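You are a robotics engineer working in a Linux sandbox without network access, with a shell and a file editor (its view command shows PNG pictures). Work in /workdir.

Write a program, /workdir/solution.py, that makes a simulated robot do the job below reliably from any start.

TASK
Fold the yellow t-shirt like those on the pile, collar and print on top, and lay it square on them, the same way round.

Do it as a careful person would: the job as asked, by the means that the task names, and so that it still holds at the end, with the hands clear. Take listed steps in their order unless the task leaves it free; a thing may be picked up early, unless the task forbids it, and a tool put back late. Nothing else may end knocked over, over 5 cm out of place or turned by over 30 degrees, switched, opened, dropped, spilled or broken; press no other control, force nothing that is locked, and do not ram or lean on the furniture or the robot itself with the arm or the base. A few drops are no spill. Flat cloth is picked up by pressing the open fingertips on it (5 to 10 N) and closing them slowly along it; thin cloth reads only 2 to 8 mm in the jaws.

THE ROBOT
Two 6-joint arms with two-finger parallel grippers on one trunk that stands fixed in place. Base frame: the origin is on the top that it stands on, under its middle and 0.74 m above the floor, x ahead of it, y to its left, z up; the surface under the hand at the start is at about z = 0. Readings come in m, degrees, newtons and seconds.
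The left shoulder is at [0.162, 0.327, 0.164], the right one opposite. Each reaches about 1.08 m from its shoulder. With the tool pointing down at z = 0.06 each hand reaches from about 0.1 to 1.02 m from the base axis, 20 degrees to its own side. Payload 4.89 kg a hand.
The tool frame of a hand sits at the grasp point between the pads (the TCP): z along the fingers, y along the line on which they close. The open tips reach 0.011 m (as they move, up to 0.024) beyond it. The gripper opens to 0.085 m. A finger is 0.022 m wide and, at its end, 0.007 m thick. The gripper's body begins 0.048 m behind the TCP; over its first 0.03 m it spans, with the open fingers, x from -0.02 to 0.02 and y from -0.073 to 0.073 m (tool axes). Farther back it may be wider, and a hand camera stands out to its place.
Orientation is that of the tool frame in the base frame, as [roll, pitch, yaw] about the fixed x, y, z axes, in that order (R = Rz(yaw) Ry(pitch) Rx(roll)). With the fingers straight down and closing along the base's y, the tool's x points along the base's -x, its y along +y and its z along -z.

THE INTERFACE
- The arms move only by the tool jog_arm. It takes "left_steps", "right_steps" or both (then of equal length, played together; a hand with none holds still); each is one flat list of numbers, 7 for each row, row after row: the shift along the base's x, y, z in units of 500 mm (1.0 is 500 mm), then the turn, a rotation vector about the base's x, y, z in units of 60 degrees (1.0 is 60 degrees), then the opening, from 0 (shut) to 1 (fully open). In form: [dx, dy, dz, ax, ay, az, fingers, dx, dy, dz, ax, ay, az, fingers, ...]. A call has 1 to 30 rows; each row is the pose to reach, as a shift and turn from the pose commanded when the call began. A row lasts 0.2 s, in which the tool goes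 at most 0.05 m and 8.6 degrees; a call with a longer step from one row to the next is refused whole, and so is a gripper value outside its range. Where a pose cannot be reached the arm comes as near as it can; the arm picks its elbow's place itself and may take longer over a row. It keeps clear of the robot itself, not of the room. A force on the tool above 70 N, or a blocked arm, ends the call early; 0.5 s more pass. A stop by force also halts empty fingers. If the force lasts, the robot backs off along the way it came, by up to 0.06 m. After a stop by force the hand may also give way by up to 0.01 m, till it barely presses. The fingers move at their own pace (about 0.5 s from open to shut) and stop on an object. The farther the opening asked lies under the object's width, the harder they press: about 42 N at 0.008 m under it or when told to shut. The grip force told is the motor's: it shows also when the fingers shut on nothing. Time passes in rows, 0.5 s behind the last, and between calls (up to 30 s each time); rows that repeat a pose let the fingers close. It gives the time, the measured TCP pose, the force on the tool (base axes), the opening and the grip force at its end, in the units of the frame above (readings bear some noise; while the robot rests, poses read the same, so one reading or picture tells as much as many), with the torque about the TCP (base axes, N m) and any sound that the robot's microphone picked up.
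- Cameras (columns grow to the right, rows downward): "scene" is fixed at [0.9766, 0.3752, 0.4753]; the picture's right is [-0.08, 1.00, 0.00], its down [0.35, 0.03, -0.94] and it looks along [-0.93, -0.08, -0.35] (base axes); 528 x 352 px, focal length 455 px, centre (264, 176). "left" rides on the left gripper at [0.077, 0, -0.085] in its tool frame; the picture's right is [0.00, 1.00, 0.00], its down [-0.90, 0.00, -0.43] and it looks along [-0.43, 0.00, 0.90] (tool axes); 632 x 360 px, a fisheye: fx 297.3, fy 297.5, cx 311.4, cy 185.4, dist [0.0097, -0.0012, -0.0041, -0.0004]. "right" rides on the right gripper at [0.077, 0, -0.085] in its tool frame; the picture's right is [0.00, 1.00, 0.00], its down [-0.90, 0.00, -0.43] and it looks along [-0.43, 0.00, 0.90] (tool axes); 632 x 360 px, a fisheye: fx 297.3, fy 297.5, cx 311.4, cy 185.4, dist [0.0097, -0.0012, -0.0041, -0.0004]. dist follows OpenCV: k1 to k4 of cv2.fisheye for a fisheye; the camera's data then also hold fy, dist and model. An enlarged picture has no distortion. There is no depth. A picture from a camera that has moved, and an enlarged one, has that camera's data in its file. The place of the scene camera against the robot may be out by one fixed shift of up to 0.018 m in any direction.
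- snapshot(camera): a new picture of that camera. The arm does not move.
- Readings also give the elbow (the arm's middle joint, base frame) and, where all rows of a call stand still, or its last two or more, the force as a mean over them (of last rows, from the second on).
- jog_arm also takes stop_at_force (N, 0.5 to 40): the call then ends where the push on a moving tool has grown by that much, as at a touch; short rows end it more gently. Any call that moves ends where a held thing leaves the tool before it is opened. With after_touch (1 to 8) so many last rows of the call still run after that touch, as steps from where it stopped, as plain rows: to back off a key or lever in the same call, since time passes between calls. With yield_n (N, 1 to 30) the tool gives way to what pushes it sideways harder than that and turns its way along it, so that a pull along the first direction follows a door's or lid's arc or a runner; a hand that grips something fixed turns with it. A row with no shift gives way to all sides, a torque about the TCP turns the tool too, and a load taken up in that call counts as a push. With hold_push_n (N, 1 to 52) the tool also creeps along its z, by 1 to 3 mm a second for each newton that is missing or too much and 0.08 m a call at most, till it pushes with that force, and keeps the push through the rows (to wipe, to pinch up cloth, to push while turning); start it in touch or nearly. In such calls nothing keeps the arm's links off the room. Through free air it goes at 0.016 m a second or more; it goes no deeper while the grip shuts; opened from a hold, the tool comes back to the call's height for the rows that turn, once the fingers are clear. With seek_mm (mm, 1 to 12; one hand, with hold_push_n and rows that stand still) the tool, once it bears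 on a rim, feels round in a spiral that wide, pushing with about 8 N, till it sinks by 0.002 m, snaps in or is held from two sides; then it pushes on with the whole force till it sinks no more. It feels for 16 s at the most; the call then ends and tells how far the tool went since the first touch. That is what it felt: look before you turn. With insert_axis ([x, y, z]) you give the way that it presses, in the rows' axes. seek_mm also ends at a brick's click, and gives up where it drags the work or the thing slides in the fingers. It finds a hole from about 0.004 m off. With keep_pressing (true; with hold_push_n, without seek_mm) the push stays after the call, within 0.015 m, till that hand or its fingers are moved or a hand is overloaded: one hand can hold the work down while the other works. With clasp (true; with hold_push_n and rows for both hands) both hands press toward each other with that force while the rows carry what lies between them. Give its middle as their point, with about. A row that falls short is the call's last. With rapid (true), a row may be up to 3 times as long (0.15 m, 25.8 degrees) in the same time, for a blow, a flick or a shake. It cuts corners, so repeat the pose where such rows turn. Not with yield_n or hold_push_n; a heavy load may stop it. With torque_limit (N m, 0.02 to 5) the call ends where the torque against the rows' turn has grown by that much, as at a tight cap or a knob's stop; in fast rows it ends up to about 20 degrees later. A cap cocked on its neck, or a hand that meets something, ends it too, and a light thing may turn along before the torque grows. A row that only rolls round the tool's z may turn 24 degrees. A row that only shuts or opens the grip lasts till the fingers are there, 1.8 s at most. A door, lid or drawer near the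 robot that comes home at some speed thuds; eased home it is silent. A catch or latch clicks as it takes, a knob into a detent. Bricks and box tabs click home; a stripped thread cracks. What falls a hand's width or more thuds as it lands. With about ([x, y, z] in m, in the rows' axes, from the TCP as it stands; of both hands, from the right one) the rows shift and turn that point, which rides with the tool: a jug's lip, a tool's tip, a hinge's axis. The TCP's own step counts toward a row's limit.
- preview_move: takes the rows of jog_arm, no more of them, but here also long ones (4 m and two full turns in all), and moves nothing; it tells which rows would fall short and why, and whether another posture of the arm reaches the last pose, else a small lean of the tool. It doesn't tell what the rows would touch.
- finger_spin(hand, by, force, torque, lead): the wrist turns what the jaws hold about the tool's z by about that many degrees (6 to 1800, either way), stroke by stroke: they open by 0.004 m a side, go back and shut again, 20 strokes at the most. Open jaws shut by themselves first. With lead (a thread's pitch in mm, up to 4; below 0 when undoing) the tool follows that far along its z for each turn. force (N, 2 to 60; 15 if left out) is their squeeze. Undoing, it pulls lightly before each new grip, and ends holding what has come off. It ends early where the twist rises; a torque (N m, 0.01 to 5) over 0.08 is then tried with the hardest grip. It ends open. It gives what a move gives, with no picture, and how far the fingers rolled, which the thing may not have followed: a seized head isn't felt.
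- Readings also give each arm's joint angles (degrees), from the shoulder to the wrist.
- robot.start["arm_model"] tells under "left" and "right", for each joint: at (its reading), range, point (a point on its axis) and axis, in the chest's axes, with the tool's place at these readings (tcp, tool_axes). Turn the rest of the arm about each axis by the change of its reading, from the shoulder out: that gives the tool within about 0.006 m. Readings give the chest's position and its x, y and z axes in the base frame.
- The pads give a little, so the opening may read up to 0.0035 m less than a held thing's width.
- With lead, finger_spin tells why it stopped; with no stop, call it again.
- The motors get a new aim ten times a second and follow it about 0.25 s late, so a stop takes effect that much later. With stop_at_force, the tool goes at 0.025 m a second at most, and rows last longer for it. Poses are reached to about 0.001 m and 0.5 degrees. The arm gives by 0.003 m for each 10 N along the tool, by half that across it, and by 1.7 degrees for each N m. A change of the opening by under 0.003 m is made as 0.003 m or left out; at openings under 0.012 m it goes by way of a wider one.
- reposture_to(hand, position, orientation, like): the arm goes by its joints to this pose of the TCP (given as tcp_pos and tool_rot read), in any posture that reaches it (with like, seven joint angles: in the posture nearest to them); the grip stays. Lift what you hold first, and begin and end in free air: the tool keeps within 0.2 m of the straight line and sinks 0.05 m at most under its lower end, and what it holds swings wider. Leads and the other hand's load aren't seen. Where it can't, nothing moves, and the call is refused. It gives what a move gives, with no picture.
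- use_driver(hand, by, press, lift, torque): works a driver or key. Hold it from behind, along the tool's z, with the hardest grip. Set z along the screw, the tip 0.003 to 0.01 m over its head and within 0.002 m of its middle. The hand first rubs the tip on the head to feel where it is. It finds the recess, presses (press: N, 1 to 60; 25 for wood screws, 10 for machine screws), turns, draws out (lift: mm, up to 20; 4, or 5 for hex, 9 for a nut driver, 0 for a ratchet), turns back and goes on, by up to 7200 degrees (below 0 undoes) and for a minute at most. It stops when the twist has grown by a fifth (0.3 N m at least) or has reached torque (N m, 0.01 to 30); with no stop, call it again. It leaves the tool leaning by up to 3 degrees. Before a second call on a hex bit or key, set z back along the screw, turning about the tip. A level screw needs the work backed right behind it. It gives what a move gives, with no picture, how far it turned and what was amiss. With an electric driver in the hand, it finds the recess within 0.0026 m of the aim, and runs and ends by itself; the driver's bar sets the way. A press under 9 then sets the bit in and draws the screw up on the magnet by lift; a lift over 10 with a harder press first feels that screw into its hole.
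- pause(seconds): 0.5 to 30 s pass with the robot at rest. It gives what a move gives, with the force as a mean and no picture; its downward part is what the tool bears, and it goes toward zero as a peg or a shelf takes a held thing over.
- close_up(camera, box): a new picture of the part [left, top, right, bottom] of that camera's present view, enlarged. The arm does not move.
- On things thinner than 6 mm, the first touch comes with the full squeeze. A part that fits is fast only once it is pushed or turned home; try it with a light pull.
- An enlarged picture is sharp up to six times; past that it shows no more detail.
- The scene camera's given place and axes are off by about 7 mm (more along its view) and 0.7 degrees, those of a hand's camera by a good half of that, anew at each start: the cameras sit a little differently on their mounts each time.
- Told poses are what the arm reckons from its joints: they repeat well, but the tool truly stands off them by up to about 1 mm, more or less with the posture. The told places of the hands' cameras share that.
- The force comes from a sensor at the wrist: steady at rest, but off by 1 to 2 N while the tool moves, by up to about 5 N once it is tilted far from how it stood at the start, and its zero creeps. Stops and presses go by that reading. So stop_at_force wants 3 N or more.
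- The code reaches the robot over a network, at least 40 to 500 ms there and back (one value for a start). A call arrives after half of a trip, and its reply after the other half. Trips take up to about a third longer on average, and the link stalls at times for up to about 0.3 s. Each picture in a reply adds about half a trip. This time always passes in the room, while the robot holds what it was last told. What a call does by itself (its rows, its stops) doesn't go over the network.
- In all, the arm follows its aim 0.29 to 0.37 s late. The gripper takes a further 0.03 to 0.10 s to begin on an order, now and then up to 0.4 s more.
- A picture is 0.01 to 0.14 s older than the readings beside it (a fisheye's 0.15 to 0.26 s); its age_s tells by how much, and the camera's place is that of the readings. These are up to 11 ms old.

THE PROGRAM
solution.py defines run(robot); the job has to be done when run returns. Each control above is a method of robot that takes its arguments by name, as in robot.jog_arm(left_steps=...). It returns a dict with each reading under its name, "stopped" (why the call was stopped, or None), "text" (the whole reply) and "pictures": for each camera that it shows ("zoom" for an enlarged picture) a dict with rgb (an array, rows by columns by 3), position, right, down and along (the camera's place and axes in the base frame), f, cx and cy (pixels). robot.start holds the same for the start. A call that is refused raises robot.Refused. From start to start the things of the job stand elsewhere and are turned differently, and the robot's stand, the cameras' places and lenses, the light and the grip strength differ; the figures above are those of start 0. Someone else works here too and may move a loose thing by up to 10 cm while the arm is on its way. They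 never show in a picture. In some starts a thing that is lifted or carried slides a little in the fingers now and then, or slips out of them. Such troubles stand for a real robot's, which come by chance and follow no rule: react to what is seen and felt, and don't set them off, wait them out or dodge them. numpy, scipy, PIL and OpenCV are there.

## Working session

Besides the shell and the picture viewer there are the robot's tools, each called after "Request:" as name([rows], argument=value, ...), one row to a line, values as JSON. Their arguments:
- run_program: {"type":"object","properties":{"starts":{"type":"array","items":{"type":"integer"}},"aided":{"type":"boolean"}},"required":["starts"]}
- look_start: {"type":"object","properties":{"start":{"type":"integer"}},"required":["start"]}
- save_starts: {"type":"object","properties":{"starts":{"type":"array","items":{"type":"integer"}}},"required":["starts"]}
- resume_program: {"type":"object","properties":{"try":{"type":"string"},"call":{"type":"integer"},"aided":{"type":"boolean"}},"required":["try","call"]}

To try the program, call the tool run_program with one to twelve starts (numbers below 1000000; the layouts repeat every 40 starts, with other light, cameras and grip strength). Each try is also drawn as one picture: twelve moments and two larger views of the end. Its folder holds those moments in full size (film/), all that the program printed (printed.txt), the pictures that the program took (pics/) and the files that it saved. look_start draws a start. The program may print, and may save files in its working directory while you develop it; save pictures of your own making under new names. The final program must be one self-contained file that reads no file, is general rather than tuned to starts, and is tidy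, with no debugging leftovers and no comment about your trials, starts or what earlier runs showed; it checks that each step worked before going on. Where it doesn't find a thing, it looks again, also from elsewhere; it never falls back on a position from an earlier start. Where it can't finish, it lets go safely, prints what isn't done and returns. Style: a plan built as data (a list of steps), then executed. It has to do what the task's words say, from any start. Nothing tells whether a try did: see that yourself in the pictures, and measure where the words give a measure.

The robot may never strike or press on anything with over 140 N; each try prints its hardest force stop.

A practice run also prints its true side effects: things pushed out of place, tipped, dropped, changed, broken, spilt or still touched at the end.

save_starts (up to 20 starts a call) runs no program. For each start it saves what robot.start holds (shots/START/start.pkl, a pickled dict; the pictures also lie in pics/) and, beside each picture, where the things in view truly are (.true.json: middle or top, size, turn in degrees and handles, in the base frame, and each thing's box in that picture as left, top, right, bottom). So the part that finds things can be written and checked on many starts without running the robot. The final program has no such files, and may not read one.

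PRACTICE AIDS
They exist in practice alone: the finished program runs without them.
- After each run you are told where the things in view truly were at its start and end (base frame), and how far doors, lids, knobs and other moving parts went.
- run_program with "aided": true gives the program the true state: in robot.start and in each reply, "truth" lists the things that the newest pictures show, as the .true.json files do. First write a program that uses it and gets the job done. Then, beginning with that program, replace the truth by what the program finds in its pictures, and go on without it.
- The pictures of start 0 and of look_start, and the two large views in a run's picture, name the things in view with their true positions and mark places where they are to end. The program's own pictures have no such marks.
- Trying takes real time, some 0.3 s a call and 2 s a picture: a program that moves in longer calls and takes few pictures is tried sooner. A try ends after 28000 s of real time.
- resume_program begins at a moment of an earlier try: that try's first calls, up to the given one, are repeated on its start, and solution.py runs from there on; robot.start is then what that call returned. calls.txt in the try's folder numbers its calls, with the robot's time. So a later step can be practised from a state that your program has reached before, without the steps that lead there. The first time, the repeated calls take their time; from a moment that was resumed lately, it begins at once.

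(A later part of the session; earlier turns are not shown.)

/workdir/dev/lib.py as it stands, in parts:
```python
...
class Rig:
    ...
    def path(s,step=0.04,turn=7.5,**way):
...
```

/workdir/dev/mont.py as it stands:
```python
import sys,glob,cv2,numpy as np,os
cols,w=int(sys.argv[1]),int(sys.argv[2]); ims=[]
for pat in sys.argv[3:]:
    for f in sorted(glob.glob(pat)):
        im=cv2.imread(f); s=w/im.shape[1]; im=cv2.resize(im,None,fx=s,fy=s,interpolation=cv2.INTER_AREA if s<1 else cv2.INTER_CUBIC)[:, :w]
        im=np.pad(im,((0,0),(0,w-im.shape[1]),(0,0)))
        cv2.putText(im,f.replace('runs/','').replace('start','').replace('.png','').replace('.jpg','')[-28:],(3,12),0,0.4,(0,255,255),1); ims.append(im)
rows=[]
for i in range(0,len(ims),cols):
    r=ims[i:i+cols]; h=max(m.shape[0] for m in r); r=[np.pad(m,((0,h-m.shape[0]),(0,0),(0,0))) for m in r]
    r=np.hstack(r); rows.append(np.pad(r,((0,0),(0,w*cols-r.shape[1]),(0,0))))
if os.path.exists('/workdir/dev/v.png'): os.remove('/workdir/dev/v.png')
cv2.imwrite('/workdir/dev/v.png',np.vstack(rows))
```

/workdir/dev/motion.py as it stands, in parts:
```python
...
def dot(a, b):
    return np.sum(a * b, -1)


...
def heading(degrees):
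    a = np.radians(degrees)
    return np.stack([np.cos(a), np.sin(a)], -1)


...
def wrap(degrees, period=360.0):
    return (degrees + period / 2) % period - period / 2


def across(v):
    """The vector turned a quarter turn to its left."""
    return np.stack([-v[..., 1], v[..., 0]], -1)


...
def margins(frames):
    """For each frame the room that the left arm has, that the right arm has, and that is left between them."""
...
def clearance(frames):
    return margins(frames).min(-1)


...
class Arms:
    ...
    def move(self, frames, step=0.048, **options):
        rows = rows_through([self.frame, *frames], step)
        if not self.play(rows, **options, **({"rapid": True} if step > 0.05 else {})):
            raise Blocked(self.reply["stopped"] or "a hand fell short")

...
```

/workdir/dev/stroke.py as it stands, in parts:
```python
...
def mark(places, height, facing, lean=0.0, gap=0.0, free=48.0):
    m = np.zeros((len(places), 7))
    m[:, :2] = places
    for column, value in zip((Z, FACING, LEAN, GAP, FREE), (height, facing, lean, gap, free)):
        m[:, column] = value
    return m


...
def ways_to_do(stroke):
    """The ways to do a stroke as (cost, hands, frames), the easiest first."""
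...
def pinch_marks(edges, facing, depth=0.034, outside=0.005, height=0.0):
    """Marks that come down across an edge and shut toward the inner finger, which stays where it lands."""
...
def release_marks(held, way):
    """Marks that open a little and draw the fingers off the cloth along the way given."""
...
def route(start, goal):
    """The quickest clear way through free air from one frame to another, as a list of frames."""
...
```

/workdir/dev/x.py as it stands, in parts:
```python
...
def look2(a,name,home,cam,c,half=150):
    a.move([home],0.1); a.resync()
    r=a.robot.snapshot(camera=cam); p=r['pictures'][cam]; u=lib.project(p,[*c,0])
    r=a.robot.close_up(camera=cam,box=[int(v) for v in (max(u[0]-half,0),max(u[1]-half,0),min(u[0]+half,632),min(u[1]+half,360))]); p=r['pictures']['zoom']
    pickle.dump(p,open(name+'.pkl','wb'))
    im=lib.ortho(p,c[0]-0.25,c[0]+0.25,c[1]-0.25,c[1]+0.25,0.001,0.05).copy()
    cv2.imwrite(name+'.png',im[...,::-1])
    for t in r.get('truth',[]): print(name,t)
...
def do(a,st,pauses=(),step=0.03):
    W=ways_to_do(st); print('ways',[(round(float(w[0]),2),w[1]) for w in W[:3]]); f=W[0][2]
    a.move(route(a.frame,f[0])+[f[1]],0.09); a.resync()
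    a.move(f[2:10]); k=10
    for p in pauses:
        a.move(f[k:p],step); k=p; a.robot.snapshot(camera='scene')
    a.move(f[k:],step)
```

Request:
resume_program(try="runs/012_start400", call=70, aided=true)

```text
start 400: the program ran to its end; ended at 212 s after 24 calls; force stops 0; side effects: none; picture: runs/018_start400/film.png
truly, at the start (base frame, m): yellow painting t-shirt middle [0.287, 0.199, 0.026], its own corners (two of the hem, then the upper outer ends) [[0.268, 0.201, 0.001], [0.316, 0.155, 0.001], [0.347, 0.127, 0.005], [0.203, 0.252, 0.001]], the middle of its top edge [0.319, 0.089, 0.001], 24% lying open; folded yellow t-shirt middle [0.354, 0.438, 0.031], turned 78.0 degrees; folded yellow t-shirt middle [0.358, 0.449, 0.01], turned 75.0 degrees
truly, at the end (base frame, m): yellow painting t-shirt middle [0.37, 0.425, 0.056], its own corners (two of the hem, then the upper outer ends) [[0.251, 0.355, 0.035], [0.347, 0.509, 0.044], [0.383, 0.474, 0.05], [0.342, 0.384, 0.063]], the middle of its top edge [0.252, 0.456, 0.043], 30% lying open
.064] F[-0.2, 0.0, 0.4] w0.0392 g0.0 
  [15s t=163.2] l:[0.294, 0.194, 0.029] F[-0.4, 1.2, 9.0] w0.0066 g4.6 r:[0.446, 0.192, 0.028] F[-1.7, 2.2, 4.3] w0.0032 g25.7 
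  [75s t=170.2] l:[0.292, -0.194, 0.098] F[-0.3, -1.0, 0.5] w0.0234 g0.0 r:[0.444, -0.203, 0.099] F[0.6, -0.8, -0.2] w0.0241 g0.1 
  [78s t=171.8] l:[0.293, -0.198, 0.168] F[-0.5, -0.5, 1.3] w0.0234 g0.1 r:[0.445, -0.205, 0.17] F[0.6, -0.7, -0.9] w0.0241 g0.2 
  [80s t=174.4] l:[0.419, 0.35, 0.52] F[0.7, 0.4, -0.5] w0.0851 g0.1 r:[0.42, -0.04, 0.52] F[-0.6, 0.2, -0.4] w0.0847 g0.1 
  [81s t=175.6] l:[0.42, 0.35, 0.52] F[0.9, 0.4, -0.5] w0.0851 g0.1 r:[0.42, -0.04, 0.52] F[-0.2, 0.5, -1.0] w0.0847 g0.1 
a [[0.329, -0.203, 0.004], [0.431, -0.179, 0.013], [0.415, -0.075, 0.023], [0.343, -0.07, 0.011]] 0.28 neck [0.366, -0.187, 0.002] top 0.039
ways [(0.4, (1, 0)), (0.69, (1, 0)), (22.74, (0, 1))]
  [90s t=182.0] l:[0.435, 0.087, 0.23] F[-0.2, 0.3, 0.6] w0.0497 g0.1 r:[0.321, -0.004, 0.232] F[1.3, 0.0, 0.7] w0.0497 g0.1 
  [92s t=183.9] l:[0.441, 0.007, 0.063] F[0.8, 0.4, 0.5] w0.0395 g0.1 r:[0.291, 0.008, 0.065] F[1.7, -0.3, 1.5] w0.0395 g0.0 
  [114s t=186.5] l:[0.441, -0.011, 0.031] F[-0.8, 4.9, 18.6] w0.0063 g31.8 r:[0.291, -0.009, 0.032] F[2.0, 4.3, 17.8] w0.0084 g3.9 
  [164s t=193.5] l:[0.364, 0.15, 0.305] F[-0.2, -0.6, -0.4] w0.0056 g28.5 r:[0.248, 0.064, 0.307] F[1.0, -0.5, 0.1] w0.0032 g25.0 
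  [196s t=197.3] l:[0.259, 0.53, 0.305] F[0.8, -0.1, -0.4] w0.0056 g28.3 r:[0.234, 0.387, 0.305] F[-0.5, -0.1, -1.1] w0.0028 g24.0 
  [219s t=200.1] l:[0.359, 0.508, 0.234] F[0.5, 0.4, -0.4] w0.0056 g28.1 r:[0.329, 0.367, 0.235] F[0.4, -0.3, -0.3] w0.0028 g24.3 
  [248s t=203.3] l:[0.469, 0.485, 0.073] F[0.1, 0.9, 10.8] w0.0053 g27.2 r:[0.438, 0.344, 0.073] F[0.3, 0.8, 2.0] w0.0028 g23.3 
  [276s t=206.8] l:[0.508, 0.477, 0.198] F[1.8, 1.5, -0.3] w0.0234 g0.0 r:[0.472, 0.337, 0.198] F[-0.4, -0.1, -0.8] w0.0241 g0.1 
  [278s t=209.4] l:[0.42, 0.44, 0.52] F[0.3, 0.7, -0.8] w0.0847 g0.0 r:[0.42, -0.2, 0.519] F[-1.1, 1.3, -0.5] w0.0851 g0.0 
  [280s t=210.7] l:[0.42, 0.44, 0.52] F[0.6, 1.1, -0.7] w0.0847 g0.0 r:[0.42, -0.2, 0.519] F[-1.2, 0.9, -0.3] w0.0851 g0.0 
b {'name': 'yellow painting t-shirt', 'centre': [0.37, 0.425, 0.056], 'corners': [[0.24, 0.356, 0.046], [0.438, 0.325, 0.055], [0.479, 0.501, 0.06], [0.278, 0.541, 0.055]], 'top_z': 0.086, 'own_corners': [[0.251, 0.355, 0.035], [0.347, 0.509, 0.044], [0.383, 0.474, 0.05], [0.342, 0.384, 0.063]], 'lies_open': 0.3, 'neck': [0.252, 0.456, 0.043]}
```

```bash
cd /workdir; python3 dev/mont.py 3 520 runs/018_start400/[ab].png 'runs/018_start400/pics/*scene.png'
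```

```text
(no output)
```

View /workdir/dev/v.png

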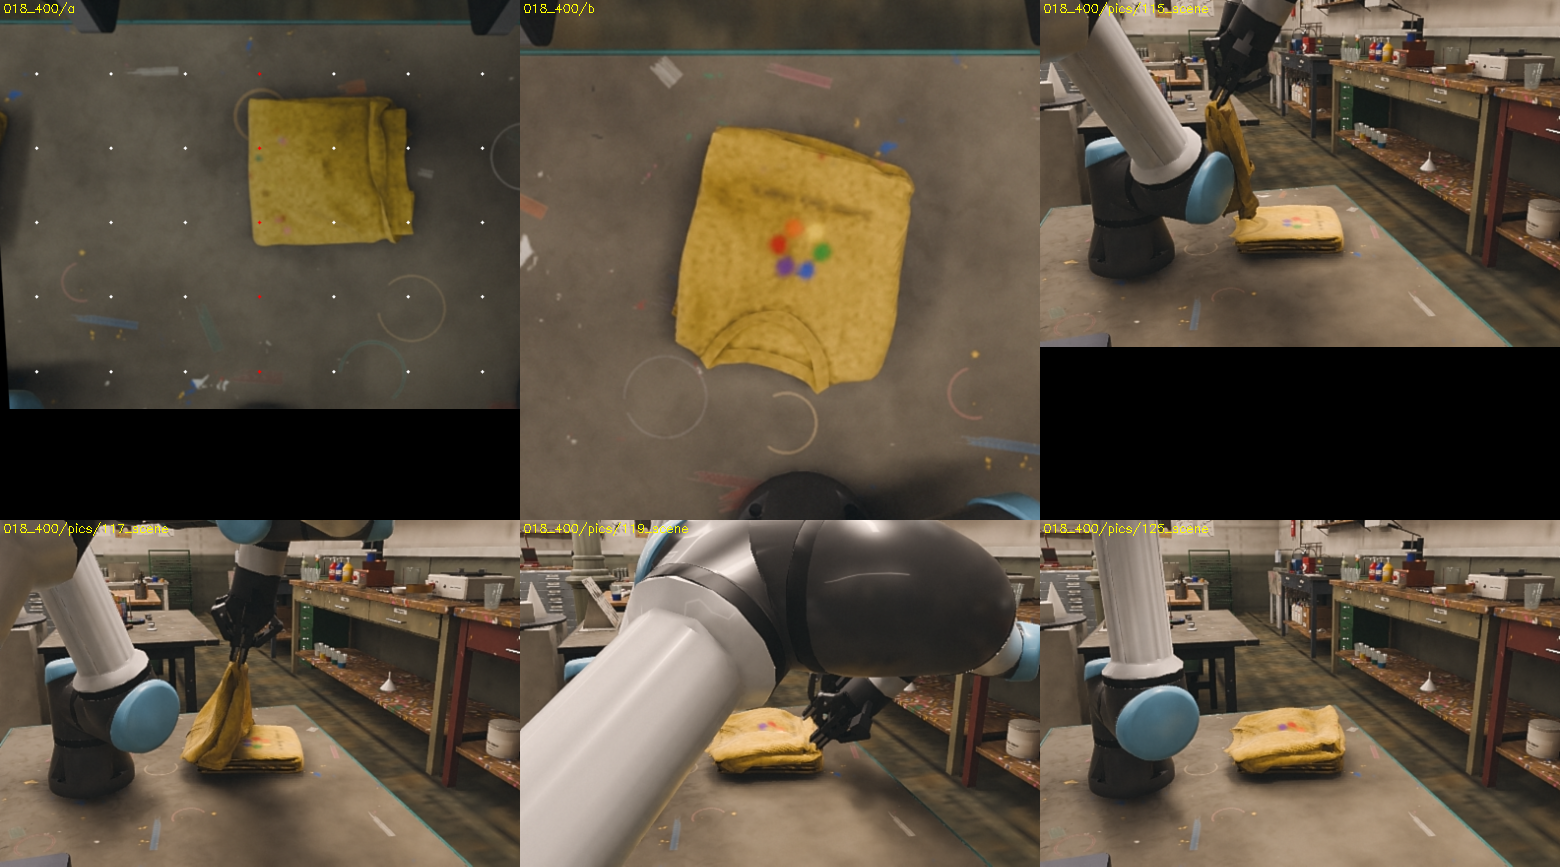

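```bash
cd /workdir; ls runs/018_start400/film; python3 - <<'E'
import cv2,numpy as np,glob
a=cv2.imread('runs/018_start400/pics/125_scene.png')[160:290,160:360]; b=cv2.imread('runs/018_start400/a.png')[100:360,310:580]
a=cv2.resize(a,None,fx=4,fy=4,interpolation=cv2.INTER_CUBIC); b=cv2.resize(b,None,fx=2,fy=2,interpolation=cv2.INTER_CUBIC)
cv2.imwrite('dev/v.png',np.hstack([a,b]))
print(cv2.imread('runs/018_start400/film.png').shape)
E
```

```text
00_155s.png
01_170s.png
02_170s.png
03_182s.png
04_194s.png
05_198s.png
06_198s.png
07_200s.png
08_204s.png
09_212s.png
10_212s.png
11_212s.png
(1000, 1280, 3)
```

View /workdir/dev/v.png

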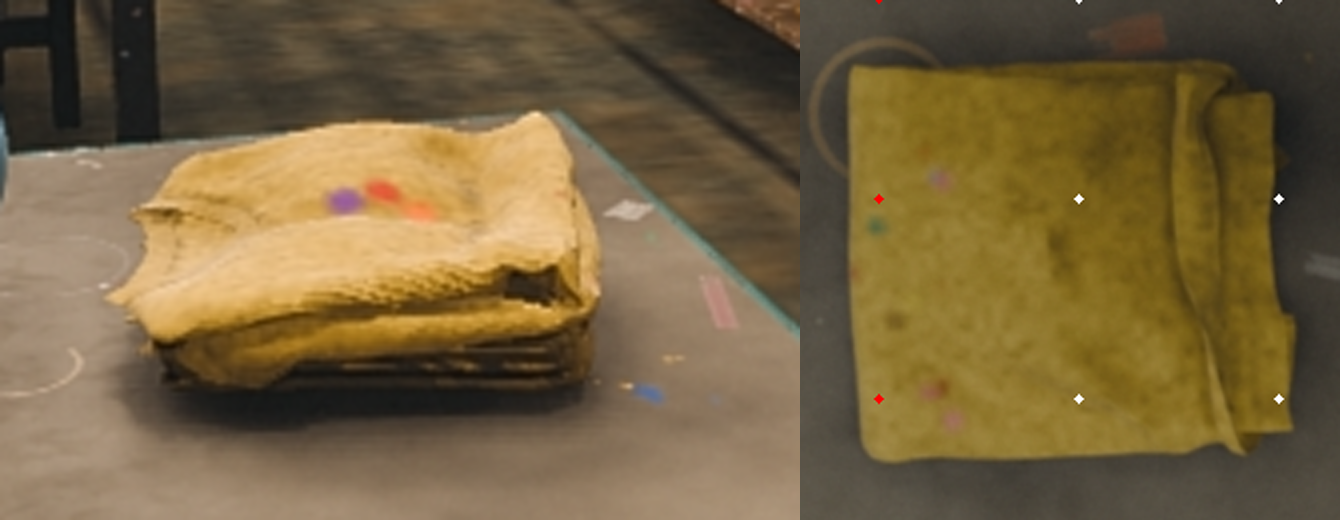

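View /workdir/runs/018_start400/film.png

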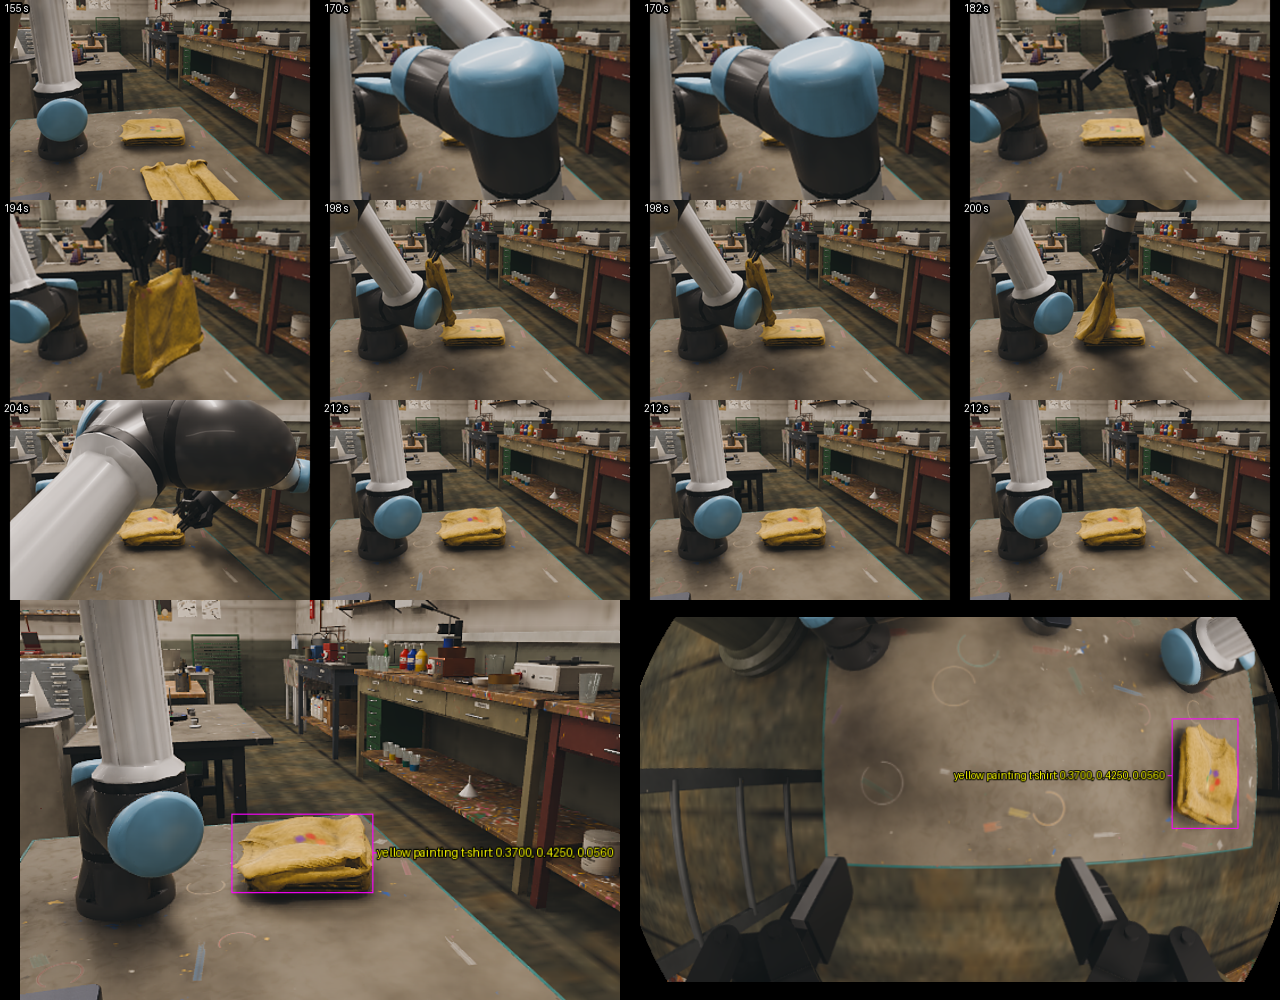

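```bash
cd /workdir; cat >> dev/t3.py <<'E'
def zfold(pile,cdir,edge=np.array([[0.297,-0.185],[0.447,-0.185]]),f=-90.,L=0.38,top=0.042,depth=0.03):
    m=pinch_marks(edge,np.array([f,f]),depth=depth); h=m[-1]; inn=-heading(f)
    for t in np.radians([15,30,50,70,90]): m.append(mark(h[:,:2]+inn*L*0.9*(1-np.cos(t)),L*np.sin(t),f))
    c=heading(cdir); mid=m[-1][:,:2].mean(0); off=h[:,:2]-h[:,:2].mean(0); half_=dot(off,across(heading(f))); turn=wrap(cdir+180-f)
    start=pile+c*0.09; hi=top+L+0.04
    for s in np.linspace(0,1,5):
        g=f+turn*s; m.append(mark(mid+(start-mid)*s+half_[:,None]*across(heading(g)),hi,g))
    g=f+turn; o=half_[:,None]*across(heading(g))
    for s,z in [(0.09,L+0.015),(0.07,L-0.005),(0.0,L-0.05),(-0.07,L-0.115),(-0.135,0.19)]: m.append(mark(pile+c*s+o,top+z,g))
    for t in np.radians([0,20,40,60,75,90]):
        m.append(mark(pile+c*(-0.113+0.175*np.sin(t))+o,top+0.012+0.165*np.cos(t),g,35*t/np.pi*2,free=48 if t<1.2 else 36))
    m+=release_marks(m[-1],np.array([g+180,g+180])); return np.array(m)
E
cat > solution.py <<'E'
import sys,os; sys.path.insert(0,'/workdir/dev')
from x import *
import t3
def run(robot):
    a=Arms(robot); H=np.array([[0.42,0.44,0.52,0,-20,0,1],[0.42,-0.2,0.52,0,-20,0,1.]])
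    do(a,t3.zfold(np.array([0.354,0.438]),168),pauses=(15,20,25,31))
    a.move(route(a.frame,H),0.1); look2(a,'b',H,'left',[0.354,0.438]); robot.snapshot(camera='scene')
E
python3 -c "
import sys; sys.path.insert(0,'dev')
from t3 import *
st=zfold(np.array([0.354,0.438]),168); W=ways_to_do(st); print([(round(float(w[0]),2),w[1],clearance(w[2]).min().round(3)) for w in W]); f=W[0][2]; print(np.c_[f[:,0,:6],f[:,1,:6],margins(f)*100][::3])"
```

```text
[(78.73, (1, 0), np.float64(-0.028)), (114.78, (1, 0), np.float64(-0.068)), (173.77, (1, 0), np.float64(-0.084)), (201.79, (0, 1), np.float64(-0.075)), (201.86, (0, 1), np.float64(-0.075)), (308.21, (1, 0), np.float64(-0.074)), (354.02, (0, 1), np.float64(-0.076)), (357.59, (0, 1), np.float64(-0.07))]
[[  0.45  -0.17   0.14   0.     0.    -0.     0.29  -0.17   0.14   0.    24.    -0.     8.93   5.03   2.83]
 [  0.45  -0.17   0.02   0.     0.    -0.     0.29  -0.17   0.02   0.    24.    -0.     4.51   0.84   2.83]
 [  0.45  -0.16   0.02   0.     0.    -0.     0.29  -0.16   0.03   0.    24.    -0.     4.63   1.86   2.88]
 [  0.45  -0.15   0.02   0.     0.    -0.     0.29  -0.15   0.03   0.    24.    -0.     4.63   2.47   2.88]
 [  0.45  -0.03   0.31   0.     0.    -0.     0.29  -0.03   0.32   0.    24.    -0.    12.22   7.15   2.88]
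 [  0.45   0.19   0.49   0.     0.    -0.     0.29   0.19   0.49   0.    24.    -0.     8.86   7.38   2.88]
 [  0.33   0.45   0.49  58.5    0.    -0.     0.25   0.32   0.49  58.5   24.    -0.     4.07   4.98   2.88]
 [  0.3    0.53   0.44  78.     0.    -0.     0.27   0.37   0.44  78.    24.    -0.     3.23   3.17   2.88]
 [  0.5    0.48   0.26  78.     0.    -0.     0.47   0.33   0.26  78.    24.    -0.     8.27   7.63   2.88]
 [  0.36   0.51   0.2   78.     0.   -15.56   0.34   0.36   0.21  78.    12.    14.44   1.47   4.51   1.78]
 [  0.29   0.54   0.07  78.   -36.   -65.     0.27   0.36   0.08  78.    36.    -5.     1.01   0.74   0.05]
 [  0.28   0.54   0.08  78.   -36.   -65.     0.26   0.37   0.08  78.    36.    -5.     0.48   0.44  -0.22]
 [  0.26   0.55   0.2   78.   -36.   -65.     0.23   0.37   0.2   78.    36.    -5.    -0.83   3.22  -2.35]]
```

Request:
resume_program(try="runs/012_start400", call=70, aided=true)

```text
start 400: the program crashed; ended at 183 s after 9 calls; force stops 0; side effects: cs shirt is still touched; picture: runs/019_start400/film.png
truly, at the start (base frame, m): yellow painting t-shirt middle [0.287, 0.199, 0.026], its own corners (two of the hem, then the upper outer ends) [[0.268, 0.201, 0.001], [0.316, 0.155, 0.001], [0.347, 0.127, 0.005], [0.203, 0.252, 0.001]], the middle of its top edge [0.319, 0.089, 0.001], 24% lying open; folded yellow t-shirt middle [0.354, 0.438, 0.031], turned 78.0 degrees; folded yellow t-shirt middle [0.358, 0.449, 0.01], turned 75.0 degrees
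truly, at the end (base frame, m): yellow painting t-shirt middle [0.343, 0.438, 0.063], its own corners (two of the hem, then the upper outer ends) [[0.238, 0.459, 0.047], [0.247, 0.507, 0.066], [0.327, 0.496, 0.051], [0.339, 0.407, 0.063]], the middle of its top edge [0.322, 0.442, 0.121], 24% lying open; folded yellow t-shirt middle [0.354, 0.438, 0.031], turned 78.0 degrees; folded yellow t-shirt middle [0.358, 0.449, 0.01], turned 75.0 degrees
ways [(78.73, (1, 0)), (114.78, (1, 0)), (173.77, (1, 0))]
  [0s t=161.4] l:[0.447, -0.172, 0.063] F[0.2, 0.2, 0.3] w0.0347 g0.0 r:[0.287, -0.172, 0.065] F[2.1, -0.5, 1.7] w0.0347 g0.0 
  [17s t=164.0] l:[0.448, -0.156, 0.028] F[-0.7, -3.2, 9.4] w0.0028 g28.0 r:[0.288, -0.155, 0.029] F[1.2, -3.5, 11.2] w0.0021 g28.7 
  [50s t=169.4] l:[0.447, 0.187, 0.403] F[0.0, -0.5, -0.2] w0.0028 g27.6 r:[0.287, 0.187, 0.405] F[1.6, -0.6, 0.8] w0.0021 g28.3 
  [83s t=174.8] l:[0.281, 0.53, 0.486] F[0.4, -0.3, -0.1] w0.0028 g27.9 r:[0.248, 0.373, 0.487] F[1.2, -1.4, 0.1] w0.0021 g28.9 
  [107s t=178.9] l:[0.502, 0.483, 0.256] F[-0.2, -0.4, -0.1] w0.0028 g27.8 r:[0.468, 0.327, 0.258] F[0.5, -1.0, 0.6] w0.0021 g28.9 
  [134s t=183.0] l:[0.321, 0.525, 0.136] F[-0.1, -0.8, -0.3] w0.0028 g27.4 r:[0.294, 0.372, 0.138] F[0.3, -0.7, 0.0] w0.0021 g28.9  left hand out of reach, approached as far as the arm can: row 13 (row 13: the arm would meet the other arm; short by 0.007 m and 3.0 degrees) right hand out of reach, approached as far as the arm can: row 13 (row 13: the arm would meet the other arm; short by 0.011 m and 5.0 degrees)
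Traceback (most recent call last):
  File "solution.py", line 6, in run
    do(a,t3.zfold(np.array([0.354,0.438]),168),pauses=(15,20,25,31))
    ~~^^^^^^^^^^^^^^^^^^^^^^^^^^^^^^^^^^^^^^^^^^^^^^^^^^^^^^^^^^^^^^
  File "/workdir/dev/x.py", line 76, in do
    a.move(f[k:p],step); k=p; a.robot.snapshot(camera='scene')
    ~~~~~~^^^^^^^^^^^^^
  File "/workdir/dev/motion.py", line 188, in move
    raise Blocked(self.reply["stopped"] or "a hand fell short")
motion.Blocked: a hand fell short
```

```bash
cd /workdir; python3 dev/mont.py 3 520 runs/019_start400/[ab].png 'runs/019_start400/pics/*scene.png'
```

```text
(no output)
```

View /workdir/dev/v.png

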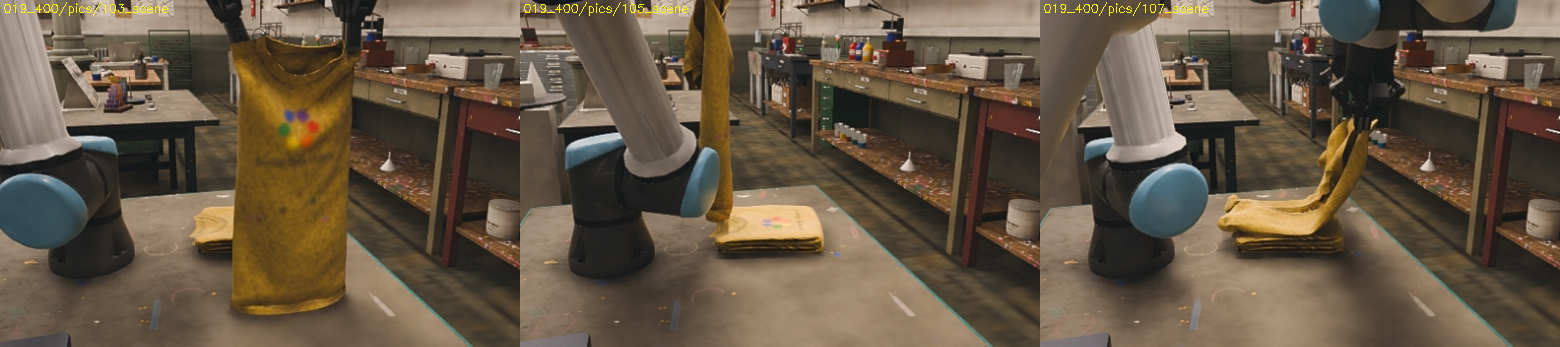

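```bash
cd /workdir; tail -3 runs/018_start400/calls.txt; cat > solution.py <<'E'
import sys,os; sys.path.insert(0,'/workdir/dev')
from x import *
def run(robot):
    a=Arms(robot); H=np.array([[0.42,0.44,0.52,0,-20,0,1],[0.42,-0.2,0.52,0,-20,0,1.]])
    c=heading(168); n=across(c); P=np.array([0.358,0.432]); 
    for s in (-0.095,-0.01):
        m=[]
        for t in (-0.055,0.055,0):
            for z in (0.11,0.07,0.05,0.05,0.11): m.append(mark([P+c*s+n*t],z,78,0,0.045,24))
        f=ways_to_do(np.array(m))[0][2]
        a.move(route(a.frame,f[0]),0.09)
        for k in range(3):
            a.move(f[5*k:5*k+4]); a.move(f[5*k+4:5*k+5])
        a.move(route(a.frame,H),0.1); look2(a,'b%d'%(s*100),H,'left',[0.354,0.438]); robot.snapshot(camera='scene')
E
cat > dev/side.py <<'E'
import cv2,numpy as np,glob,sys
ims=[cv2.resize(cv2.imread(f)[160:290,160:360],None,fx=2.6,fy=2.6,interpolation=cv2.INTER_CUBIC) for p in sys.argv[1:] for f in sorted(glob.glob(p))]
cv2.imwrite('dev/v.png',np.hstack(ims))
E
```

```text
92 211.0 s snapshot
93 211.5 s close_up
94 212.1 s snapshot
```

Request:
resume_program(try="runs/018_start400", call=94, aided=true)

```text
start 400: the program ran to its end; ended at 247 s after 24 calls; force stops 0; side effects: none; picture: runs/020_start400/film.png
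truly, at the start (base frame, m): yellow painting t-shirt middle [0.287, 0.199, 0.026], its own corners (two of the hem, then the upper outer ends) [[0.268, 0.201, 0.001], [0.316, 0.155, 0.001], [0.347, 0.127, 0.005], [0.203, 0.252, 0.001]], the middle of its top edge [0.319, 0.089, 0.001], 24% lying open; folded yellow t-shirt middle [0.354, 0.438, 0.031], turned 78.0 degrees; folded yellow t-shirt middle [0.358, 0.449, 0.01], turned 75.0 degrees
truly, at the end (base frame, m): yellow painting t-shirt middle [0.371, 0.424, 0.054], its own corners (two of the hem, then the upper outer ends) [[0.251, 0.354, 0.035], [0.347, 0.51, 0.044], [0.383, 0.473, 0.048], [0.342, 0.382, 0.059]], the middle of its top edge [0.252, 0.454, 0.043], 31% lying open
r:[0.3, -0.62, 0.42] F[0.1, 0.4, 0.2] w0.0851 g0.1 
  [26s t=221.3] l:[0.44, 0.358, 0.132] F[0.7, -0.5, -0.1] w0.0448 g0.1 r:[0.3, -0.62, 0.42] F[0.3, 0.2, 0.1] w0.0851 g0.0 
  [31s t=223.3] l:[0.451, 0.412, 0.072] F[0.3, 0.0, 2.0] w0.0448 g0.1 r:[0.3, -0.62, 0.42] F[-0.2, 0.5, 0.2] w0.0851 g0.0 
  [38s t=224.8] l:[0.451, 0.412, 0.131] F[0.2, -0.5, -0.1] w0.0448 g0.1 r:[0.3, -0.62, 0.42] F[0.4, 0.1, 0.1] w0.0851 g0.1 
  [39s t=226.9] l:[0.42, 0.44, 0.519] F[0.9, 0.9, -0.3] w0.0851 g0.0 r:[0.42, -0.2, 0.52] F[-1.3, -0.2, -0.6] w0.0851 g0.1 
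  [40s t=228.1] l:[0.42, 0.439, 0.52] F[1.1, 0.7, -0.3] w0.0851 g0.0 r:[0.42, -0.2, 0.52] F[-1.6, 0.1, -0.2] w0.0851 g0.1 
b-9 {'name': 'yellow painting t-shirt', 'centre': [0.371, 0.425, 0.055], 'corners': [[0.24, 0.356, 0.046], [0.443, 0.321, 0.046], [0.49, 0.492, 0.054], [0.278, 0.541, 0.055]], 'top_z': 0.08, 'own_corners': [[0.251, 0.355, 0.036], [0.347, 0.509, 0.044], [0.383, 0.474, 0.05], [0.342, 0.384, 0.063]], 'lies_open': 0.31, 'neck': [0.252, 0.456, 0.043]}
  [45s t=232.0] l:[0.379, 0.484, 0.132] F[-0.4, 0.1, 0.5] w0.0451 g0.0 r:[0.3, -0.62, 0.421] F[-0.3, 0.1, 0.2] w0.0851 g0.1 
  [52s t=233.8] l:[0.379, 0.485, 0.073] F[0.2, -0.7, 6.8] w0.0451 g0.3 r:[0.3, -0.621, 0.421] F[-0.2, 0.2, -0.1] w0.0851 g0.1 
  [59s t=235.2] l:[0.379, 0.484, 0.132] F[-0.2, -0.2, -0.5] w0.0451 g0.1 r:[0.3, -0.621, 0.421] F[-0.2, 0.5, 0.1] w0.0851 g0.0 
  [67s t=237.4] l:[0.356, 0.377, 0.073] F[-0.6, 0.1, 4.3] w0.0451 g0.3 r:[0.3, -0.621, 0.421] F[-0.3, 0.2, -0.2] w0.0851 g0.1 
  [75s t=238.8] l:[0.356, 0.376, 0.131] F[0.2, 0.1, -0.6] w0.0451 g0.0 r:[0.3, -0.621, 0.421] F[0.0, -0.1, 0.0] w0.0851 g0.0 
  [81s t=240.9] l:[0.367, 0.431, 0.072] F[0.3, 0.3, 3.8] w0.0451 g0.7 r:[0.3, -0.621, 0.421] F[-0.3, 0.4, -0.1] w0.0851 g0.1 
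  [88s t=242.3] l:[0.368, 0.43, 0.132] F[-0.2, -0.1, 0.0] w0.0451 g0.0 r:[0.3, -0.621, 0.421] F[-0.3, 0.5, -0.4] w0.0851 g0.0 
  [90s t=244.3] l:[0.42, 0.44, 0.52] F[0.6, 0.5, -0.6] w0.0851 g0.0 r:[0.42, -0.2, 0.52] F[-0.5, 0.8, -0.8] w0.0851 g0.0 
  [91s t=245.6] l:[0.42, 0.44, 0.52] F[0.9, 0.9, -0.9] w0.0851 g0.1 r:[0.42, -0.201, 0.52] F[-1.1, 0.4, -0.7] w0.0851 g0.0 
b-1 {'name': 'yellow painting t-shirt', 'centre': [0.371, 0.424, 0.054], 'corners': [[0.241, 0.355, 0.047], [0.443, 0.32, 0.045], [0.49, 0.491, 0.053], [0.278, 0.539, 0.054]], 'top_z': 0.076, 'own_corners': [[0.251, 0.354, 0.035], [0.347, 0.51, 0.044], [0.383, 0.473, 0.048], [0.342, 0.382, 0.059]], 'lies_open': 0.31, 'neck': [0.252, 0.454, 0.043]}
```

```bash
cd /workdir; python3 dev/side.py runs/018_start400/pics/125_scene.png 'runs/020_start400/pics/*scene.png'
```

```text
(no output)
```

View /workdir/dev/v.png

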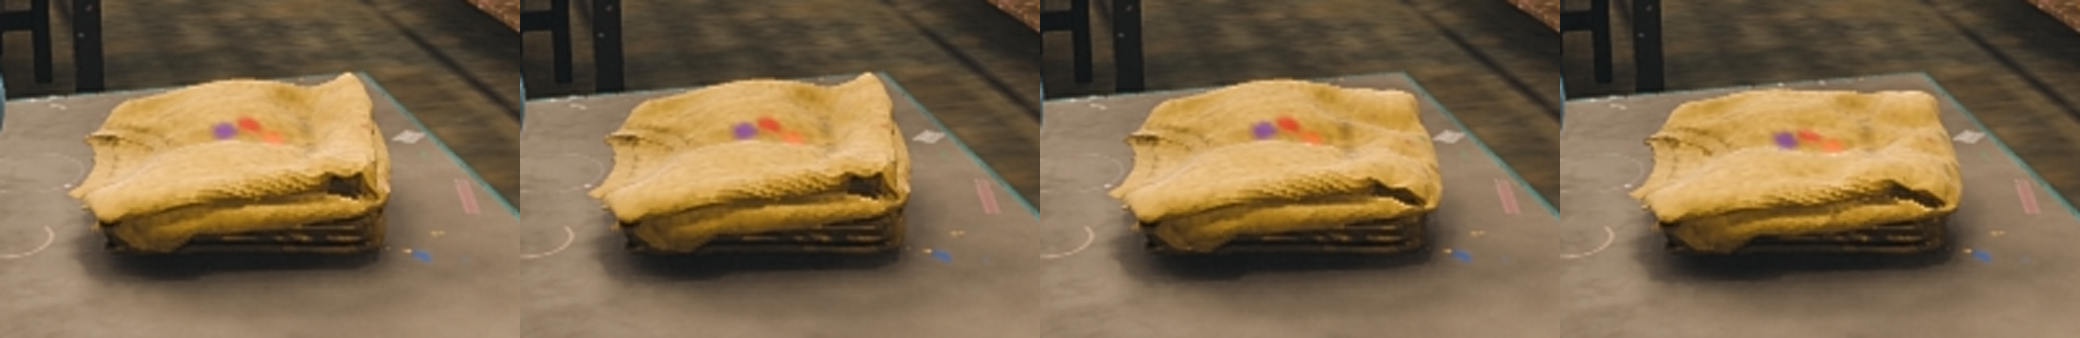

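```bash
cd /workdir; ls runs | tr '\n' ' '; cat runs/008_start400/solution.py; python3 - <<'E'
import cv2,numpy as np,glob
rows=[]
for d in sorted(glob.glob('runs/008_*')):
    fs=sorted(glob.glob(d+'/o*.png'))
    if len(fs)<3: continue
    ims=[cv2.imread(f) for f in fs]; print(d,[f[-6:] for f in fs],ims[0].shape)
E
```

```text
002_start1 004_start0 005_start0 006_start0 006_start120 006_start40 006_start80 007_start0 007_start13 007_start19 007_start2 007_start21 007_start22 007_start23 007_start24 007_start28 007_start29 007_start30 007_start9 008_start0 008_start120 008_start160 008_start200 008_start240 008_start280 008_start320 008_start360 008_start40 008_start400 008_start440 008_start80 009_start400 010_start1 010_start3 010_start4 010_start5 011_start400 012_start400 013_start400 014_start400 015_start400 016_start400 017_start400 018_start400 019_start400 020_start400 import sys,os; sys.path.insert(0,'/workdir/dev')
from lib import *
def run(robot):
    k=int(os.getcwd().split('start')[-1])//40
    sys.stdout=open('log.txt','w')
    g=Rig(robot); reg=region0(); S={'left':1,'right':-1}; O={'left':'right','right':'left'}
    if k==0:
        for w in (1,0.75,0.5,0.25,0):
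            g.go(right=[([0.35,-0.15,0.032],tool(0),w)]); g.go(right=[([0.35,-0.15,0.0],)],opts=dict(stop_at_force=6)); g.r=robot.pause(seconds=0.5); g.log(f'cal {w}'); g.go(right=[([0.35,-0.15,0.032],)])
    h,x,y,yaw=[('left',0.178,0.255,-20),('right',0.385,0.205,80),('right',0.345,0.095,-40),('left',0.232,0.28,0)][k%4]; kind=k//4
    o=O[h]; yc=-0.08; xc=0.36
    g.go(step=0.05,**{o:[([0.4,0.55 if o=='left' else -0.3,0.4],)]})
    g.go(step=0.05,**{h:[([x,y,0.2],tool(yaw))]})
    qpinch(g,**{h:(x,y,tool(yaw))})
    for c in range(4):
        s=S[h]; o=O[h]
        p=g.pos(h); q=g.pos(o)
        if c==0: g.go(step=0.05,**{h:[([p[0],p[1],0.2],),([xc,yc-s*0.1,0.6],tool(0))],o:[([0.42,yc-s*0.45,0.42],tool(0,-20),0.5)]})
        else:
            g.go(step=0.05,**{h:[([xc,yc-s*0.1+s*0.1,0.35],)],o:[([xc,yc-s*0.25,0.15],)]})
            g.go(**{o:[(None,None,0.6),(None,),(None,)]})
            g.go(step=0.05,**{h:[([xc,yc-s*0.05,0.5],),([xc,yc-s*0.1,0.6],)],o:[([xc,yc-s*0.38,0.3],),([0.42,yc-s*0.45,0.42],tool(0,-20),0.5)]})
        shake(g,[h],kind)
        g.snap('scene')
        g.go(step=0.05,**{h:[([xc,yc+s*0.28,0.22],)],o:[([0.42,yc-s*0.12,0.42],)]})
        pic=g.snap(o,f'p{c}'); im,m=mask0(pic,reg)
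        P=to_xy(np.argwhere(m)); d=np.linalg.norm(P-[xc,yc+s*0.28],axis=1); d[(P[:,1]-yc)*s>0.2]=0
        tip=P[d>d.max()-0.004].mean(0); near=P[np.linalg.norm(P-tip,axis=1)<0.04]; u=near.mean(0)-tip; u/=np.linalg.norm(u)
        at=tip+u*0.013; yaw=(np.degrees(np.arctan2(u[1],u[0]))-90+90)%180-90
        cv2.circle(im,tuple(to_ij(at)[::-1].astype(int)),4,(255,0,0),1); cv2.imwrite(f'o{c}.png',im[140:440,200:680,::-1])
        print('tip',tip,yaw)
        g.go(step=0.05,**{o:[([*at,0.12],tool(yaw))]})
        qpinch(g,wide=0.5,**{o:(*at,tool(yaw))})
        h=o
    g.go(step=0.05,left=[([xc,yc+0.15,0.2],tool(0)),([0.25,yc+0.22,0.5],)],right=[([xc,yc-0.15,0.2],tool(0)),([0.25,yc-0.22,0.5],)])
    g.snap('scene','s1')
    g.go(step=0.05,left=[([0.52,yc+0.22,0.42],),([0.2,yc+0.22,0.04],)],right=[([0.52,yc-0.22,0.42],),([0.2,yc-0.22,0.04],)])
    g.go(left=[(None,None,0.6),(None,),(None,)],right=[(None,None,0.6),(None,),(None,)])
    g.go(step=0.05,left=[([0.42,0.4,0.45],)],right=[([0.42,-0.1,0.52],tool(0,-20),1)])
    pic=g.snap('right','end'); cv2.imwrite('o4.png',ortho(pic)[140:440,200:680,::-1])
runs/008_start200 ['o0.png', 'o1.png', 'o2.png', 'o3.png', 'o4.png'] (300, 480, 3)
runs/008_start240 ['o0.png', 'o1.png', 'o2.png', 'o3.png', 'o4.png'] (300, 480, 3)
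runs/008_start360 ['o0.png', 'o1.png', 'o2.png', 'o3.png', 'o4.png'] (300, 480, 3)
runs/008_start40 ['o0.png', 'o1.png', 'o2.png', 'o3.png', 'o4.png'] (300, 480, 3)
runs/008_start400 ['o0.png', 'o1.png', 'o2.png', 'o3.png', 'o4.png'] (300, 480, 3)
runs/008_start80 ['o0.png', 'o1.png', 'o2.png', 'o3.png', 'o4.png'] (300, 480, 3)
```

```bash
cd /workdir; python3 - <<'E'
import cv2,numpy as np,glob
rows=[]
for k in (40,80,200,240,360,400):
    ims=[cv2.imread(f'runs/008_start{k}/o{i}.png')[40:260,50:430] for i in range(5)]
    r=np.hstack(ims); cv2.putText(r,str(k),(3,14),0,0.5,(0,255,255),1); rows.append(r)
cv2.imwrite('dev/v.png',np.vstack(rows))
E
grep -h -E "p[0-3]|end" runs/008_start{80,240,360}/log.txt | cut -c1-170
```

```text
    p0 [[0.314, -0.106, 0.01], [0.368, -0.096, 0.021], [0.348, -0.242, 0.045], [0.308, -0.35, 0.001]] 0.26 neck [0.354, -0.36, 0.185] top 0.208
    p1 [[0.33, 0.171, 0.111], [0.37, 0.2, 0.217], [0.478, -0.038, 0.011], [0.394, 0.035, 0.001]] 0.3 neck [0.326, -0.123, 0.01] top 0.218
    p2 [[0.346, -0.164, 0.002], [0.344, -0.072, 0.01], [0.432, -0.373, 0.002], [0.347, -0.375, 0.002]] 0.29 neck [0.376, -0.366, 0.192] top 0.213
    p3 [[0.367, 0.186, 0.006], [0.34, 0.203, 0.206], [0.461, -0.011, 0.009], [0.287, -0.059, 0.001]] 0.35 neck [0.384, -0.119, 0.014] top 0.217
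    end [[0.356, 0.041, 0.004], [0.216, 0.121, 0.003], [0.364, -0.134, 0.001], [0.387, -0.24, 0.009]] 0.47 neck [0.222, -0.311, 0.035] top 0.04
    p0 [[0.272, -0.188, 0.001], [0.312, -0.197, 0.001], [0.384, -0.325, 0.005], [0.371, -0.342, 0.001]] 0.22 neck [0.354, -0.368, 0.193] top 0.218
    p1 [[0.378, 0.221, 0.094], [0.403, 0.252, 0.071], [0.411, 0.009, 0.001], [0.24, 0.021, 0.001]] 0.3 neck [0.329, -0.052, 0.007] top 0.216
    p2 [[0.274, -0.1, 0.002], [0.373, -0.148, 0.006], [0.384, -0.416, 0.023], [0.271, -0.293, 0.002]] 0.33 neck [0.345, -0.369, 0.183] top 0.211
    p3 [[0.308, 0.214, 0.18], [0.374, 0.253, 0.056], [0.41, -0.036, 0.001], [0.327, 0.119, 0.001]] 0.27 neck [0.338, -0.086, 0.007] top 0.224
    end [[0.171, 0.111, 0.002], [0.334, 0.077, 0.014], [0.383, -0.231, 0.001], [0.273, -0.127, 0.001]] 0.46 neck [0.211, -0.314, 0.002] top 0.04
    p0 [[0.313, -0.374, 0.033], [0.322, -0.391, 0.125], [0.297, -0.144, 0.006], [0.41, -0.225, 0.001]] 0.25 neck [0.332, -0.143, 0.002] top 0.213
    p1 [[0.431, 0.017, 0.002], [0.346, -0.089, 0.002], [0.281, 0.039, 0.001], [0.382, 0.235, 0.086]] 0.34 neck [0.304, 0.195, 0.152] top 0.219
    p2 [[0.348, -0.4, 0.01], [0.352, -0.387, 0.196], [0.378, -0.205, 0.002], [0.417, -0.172, 0.001]] 0.3 neck [0.293, -0.138, 0.005] top 0.219
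    p3 [[0.42, 0.075, 0.002], [0.35, -0.145, 0.013], [0.333, 0.035, 0.001], [0.389, 0.21, 0.117]] 0.39 neck [0.278, 0.207, 0.111] top 0.22
    end [[0.353, -0.146, 0.002], [0.247, -0.321, 0.001], [0.274, -0.159, 0.001], [0.323, 0.081, 0.001]] 0.43 neck [0.163, 0.021, 0.002] top 0.048
```

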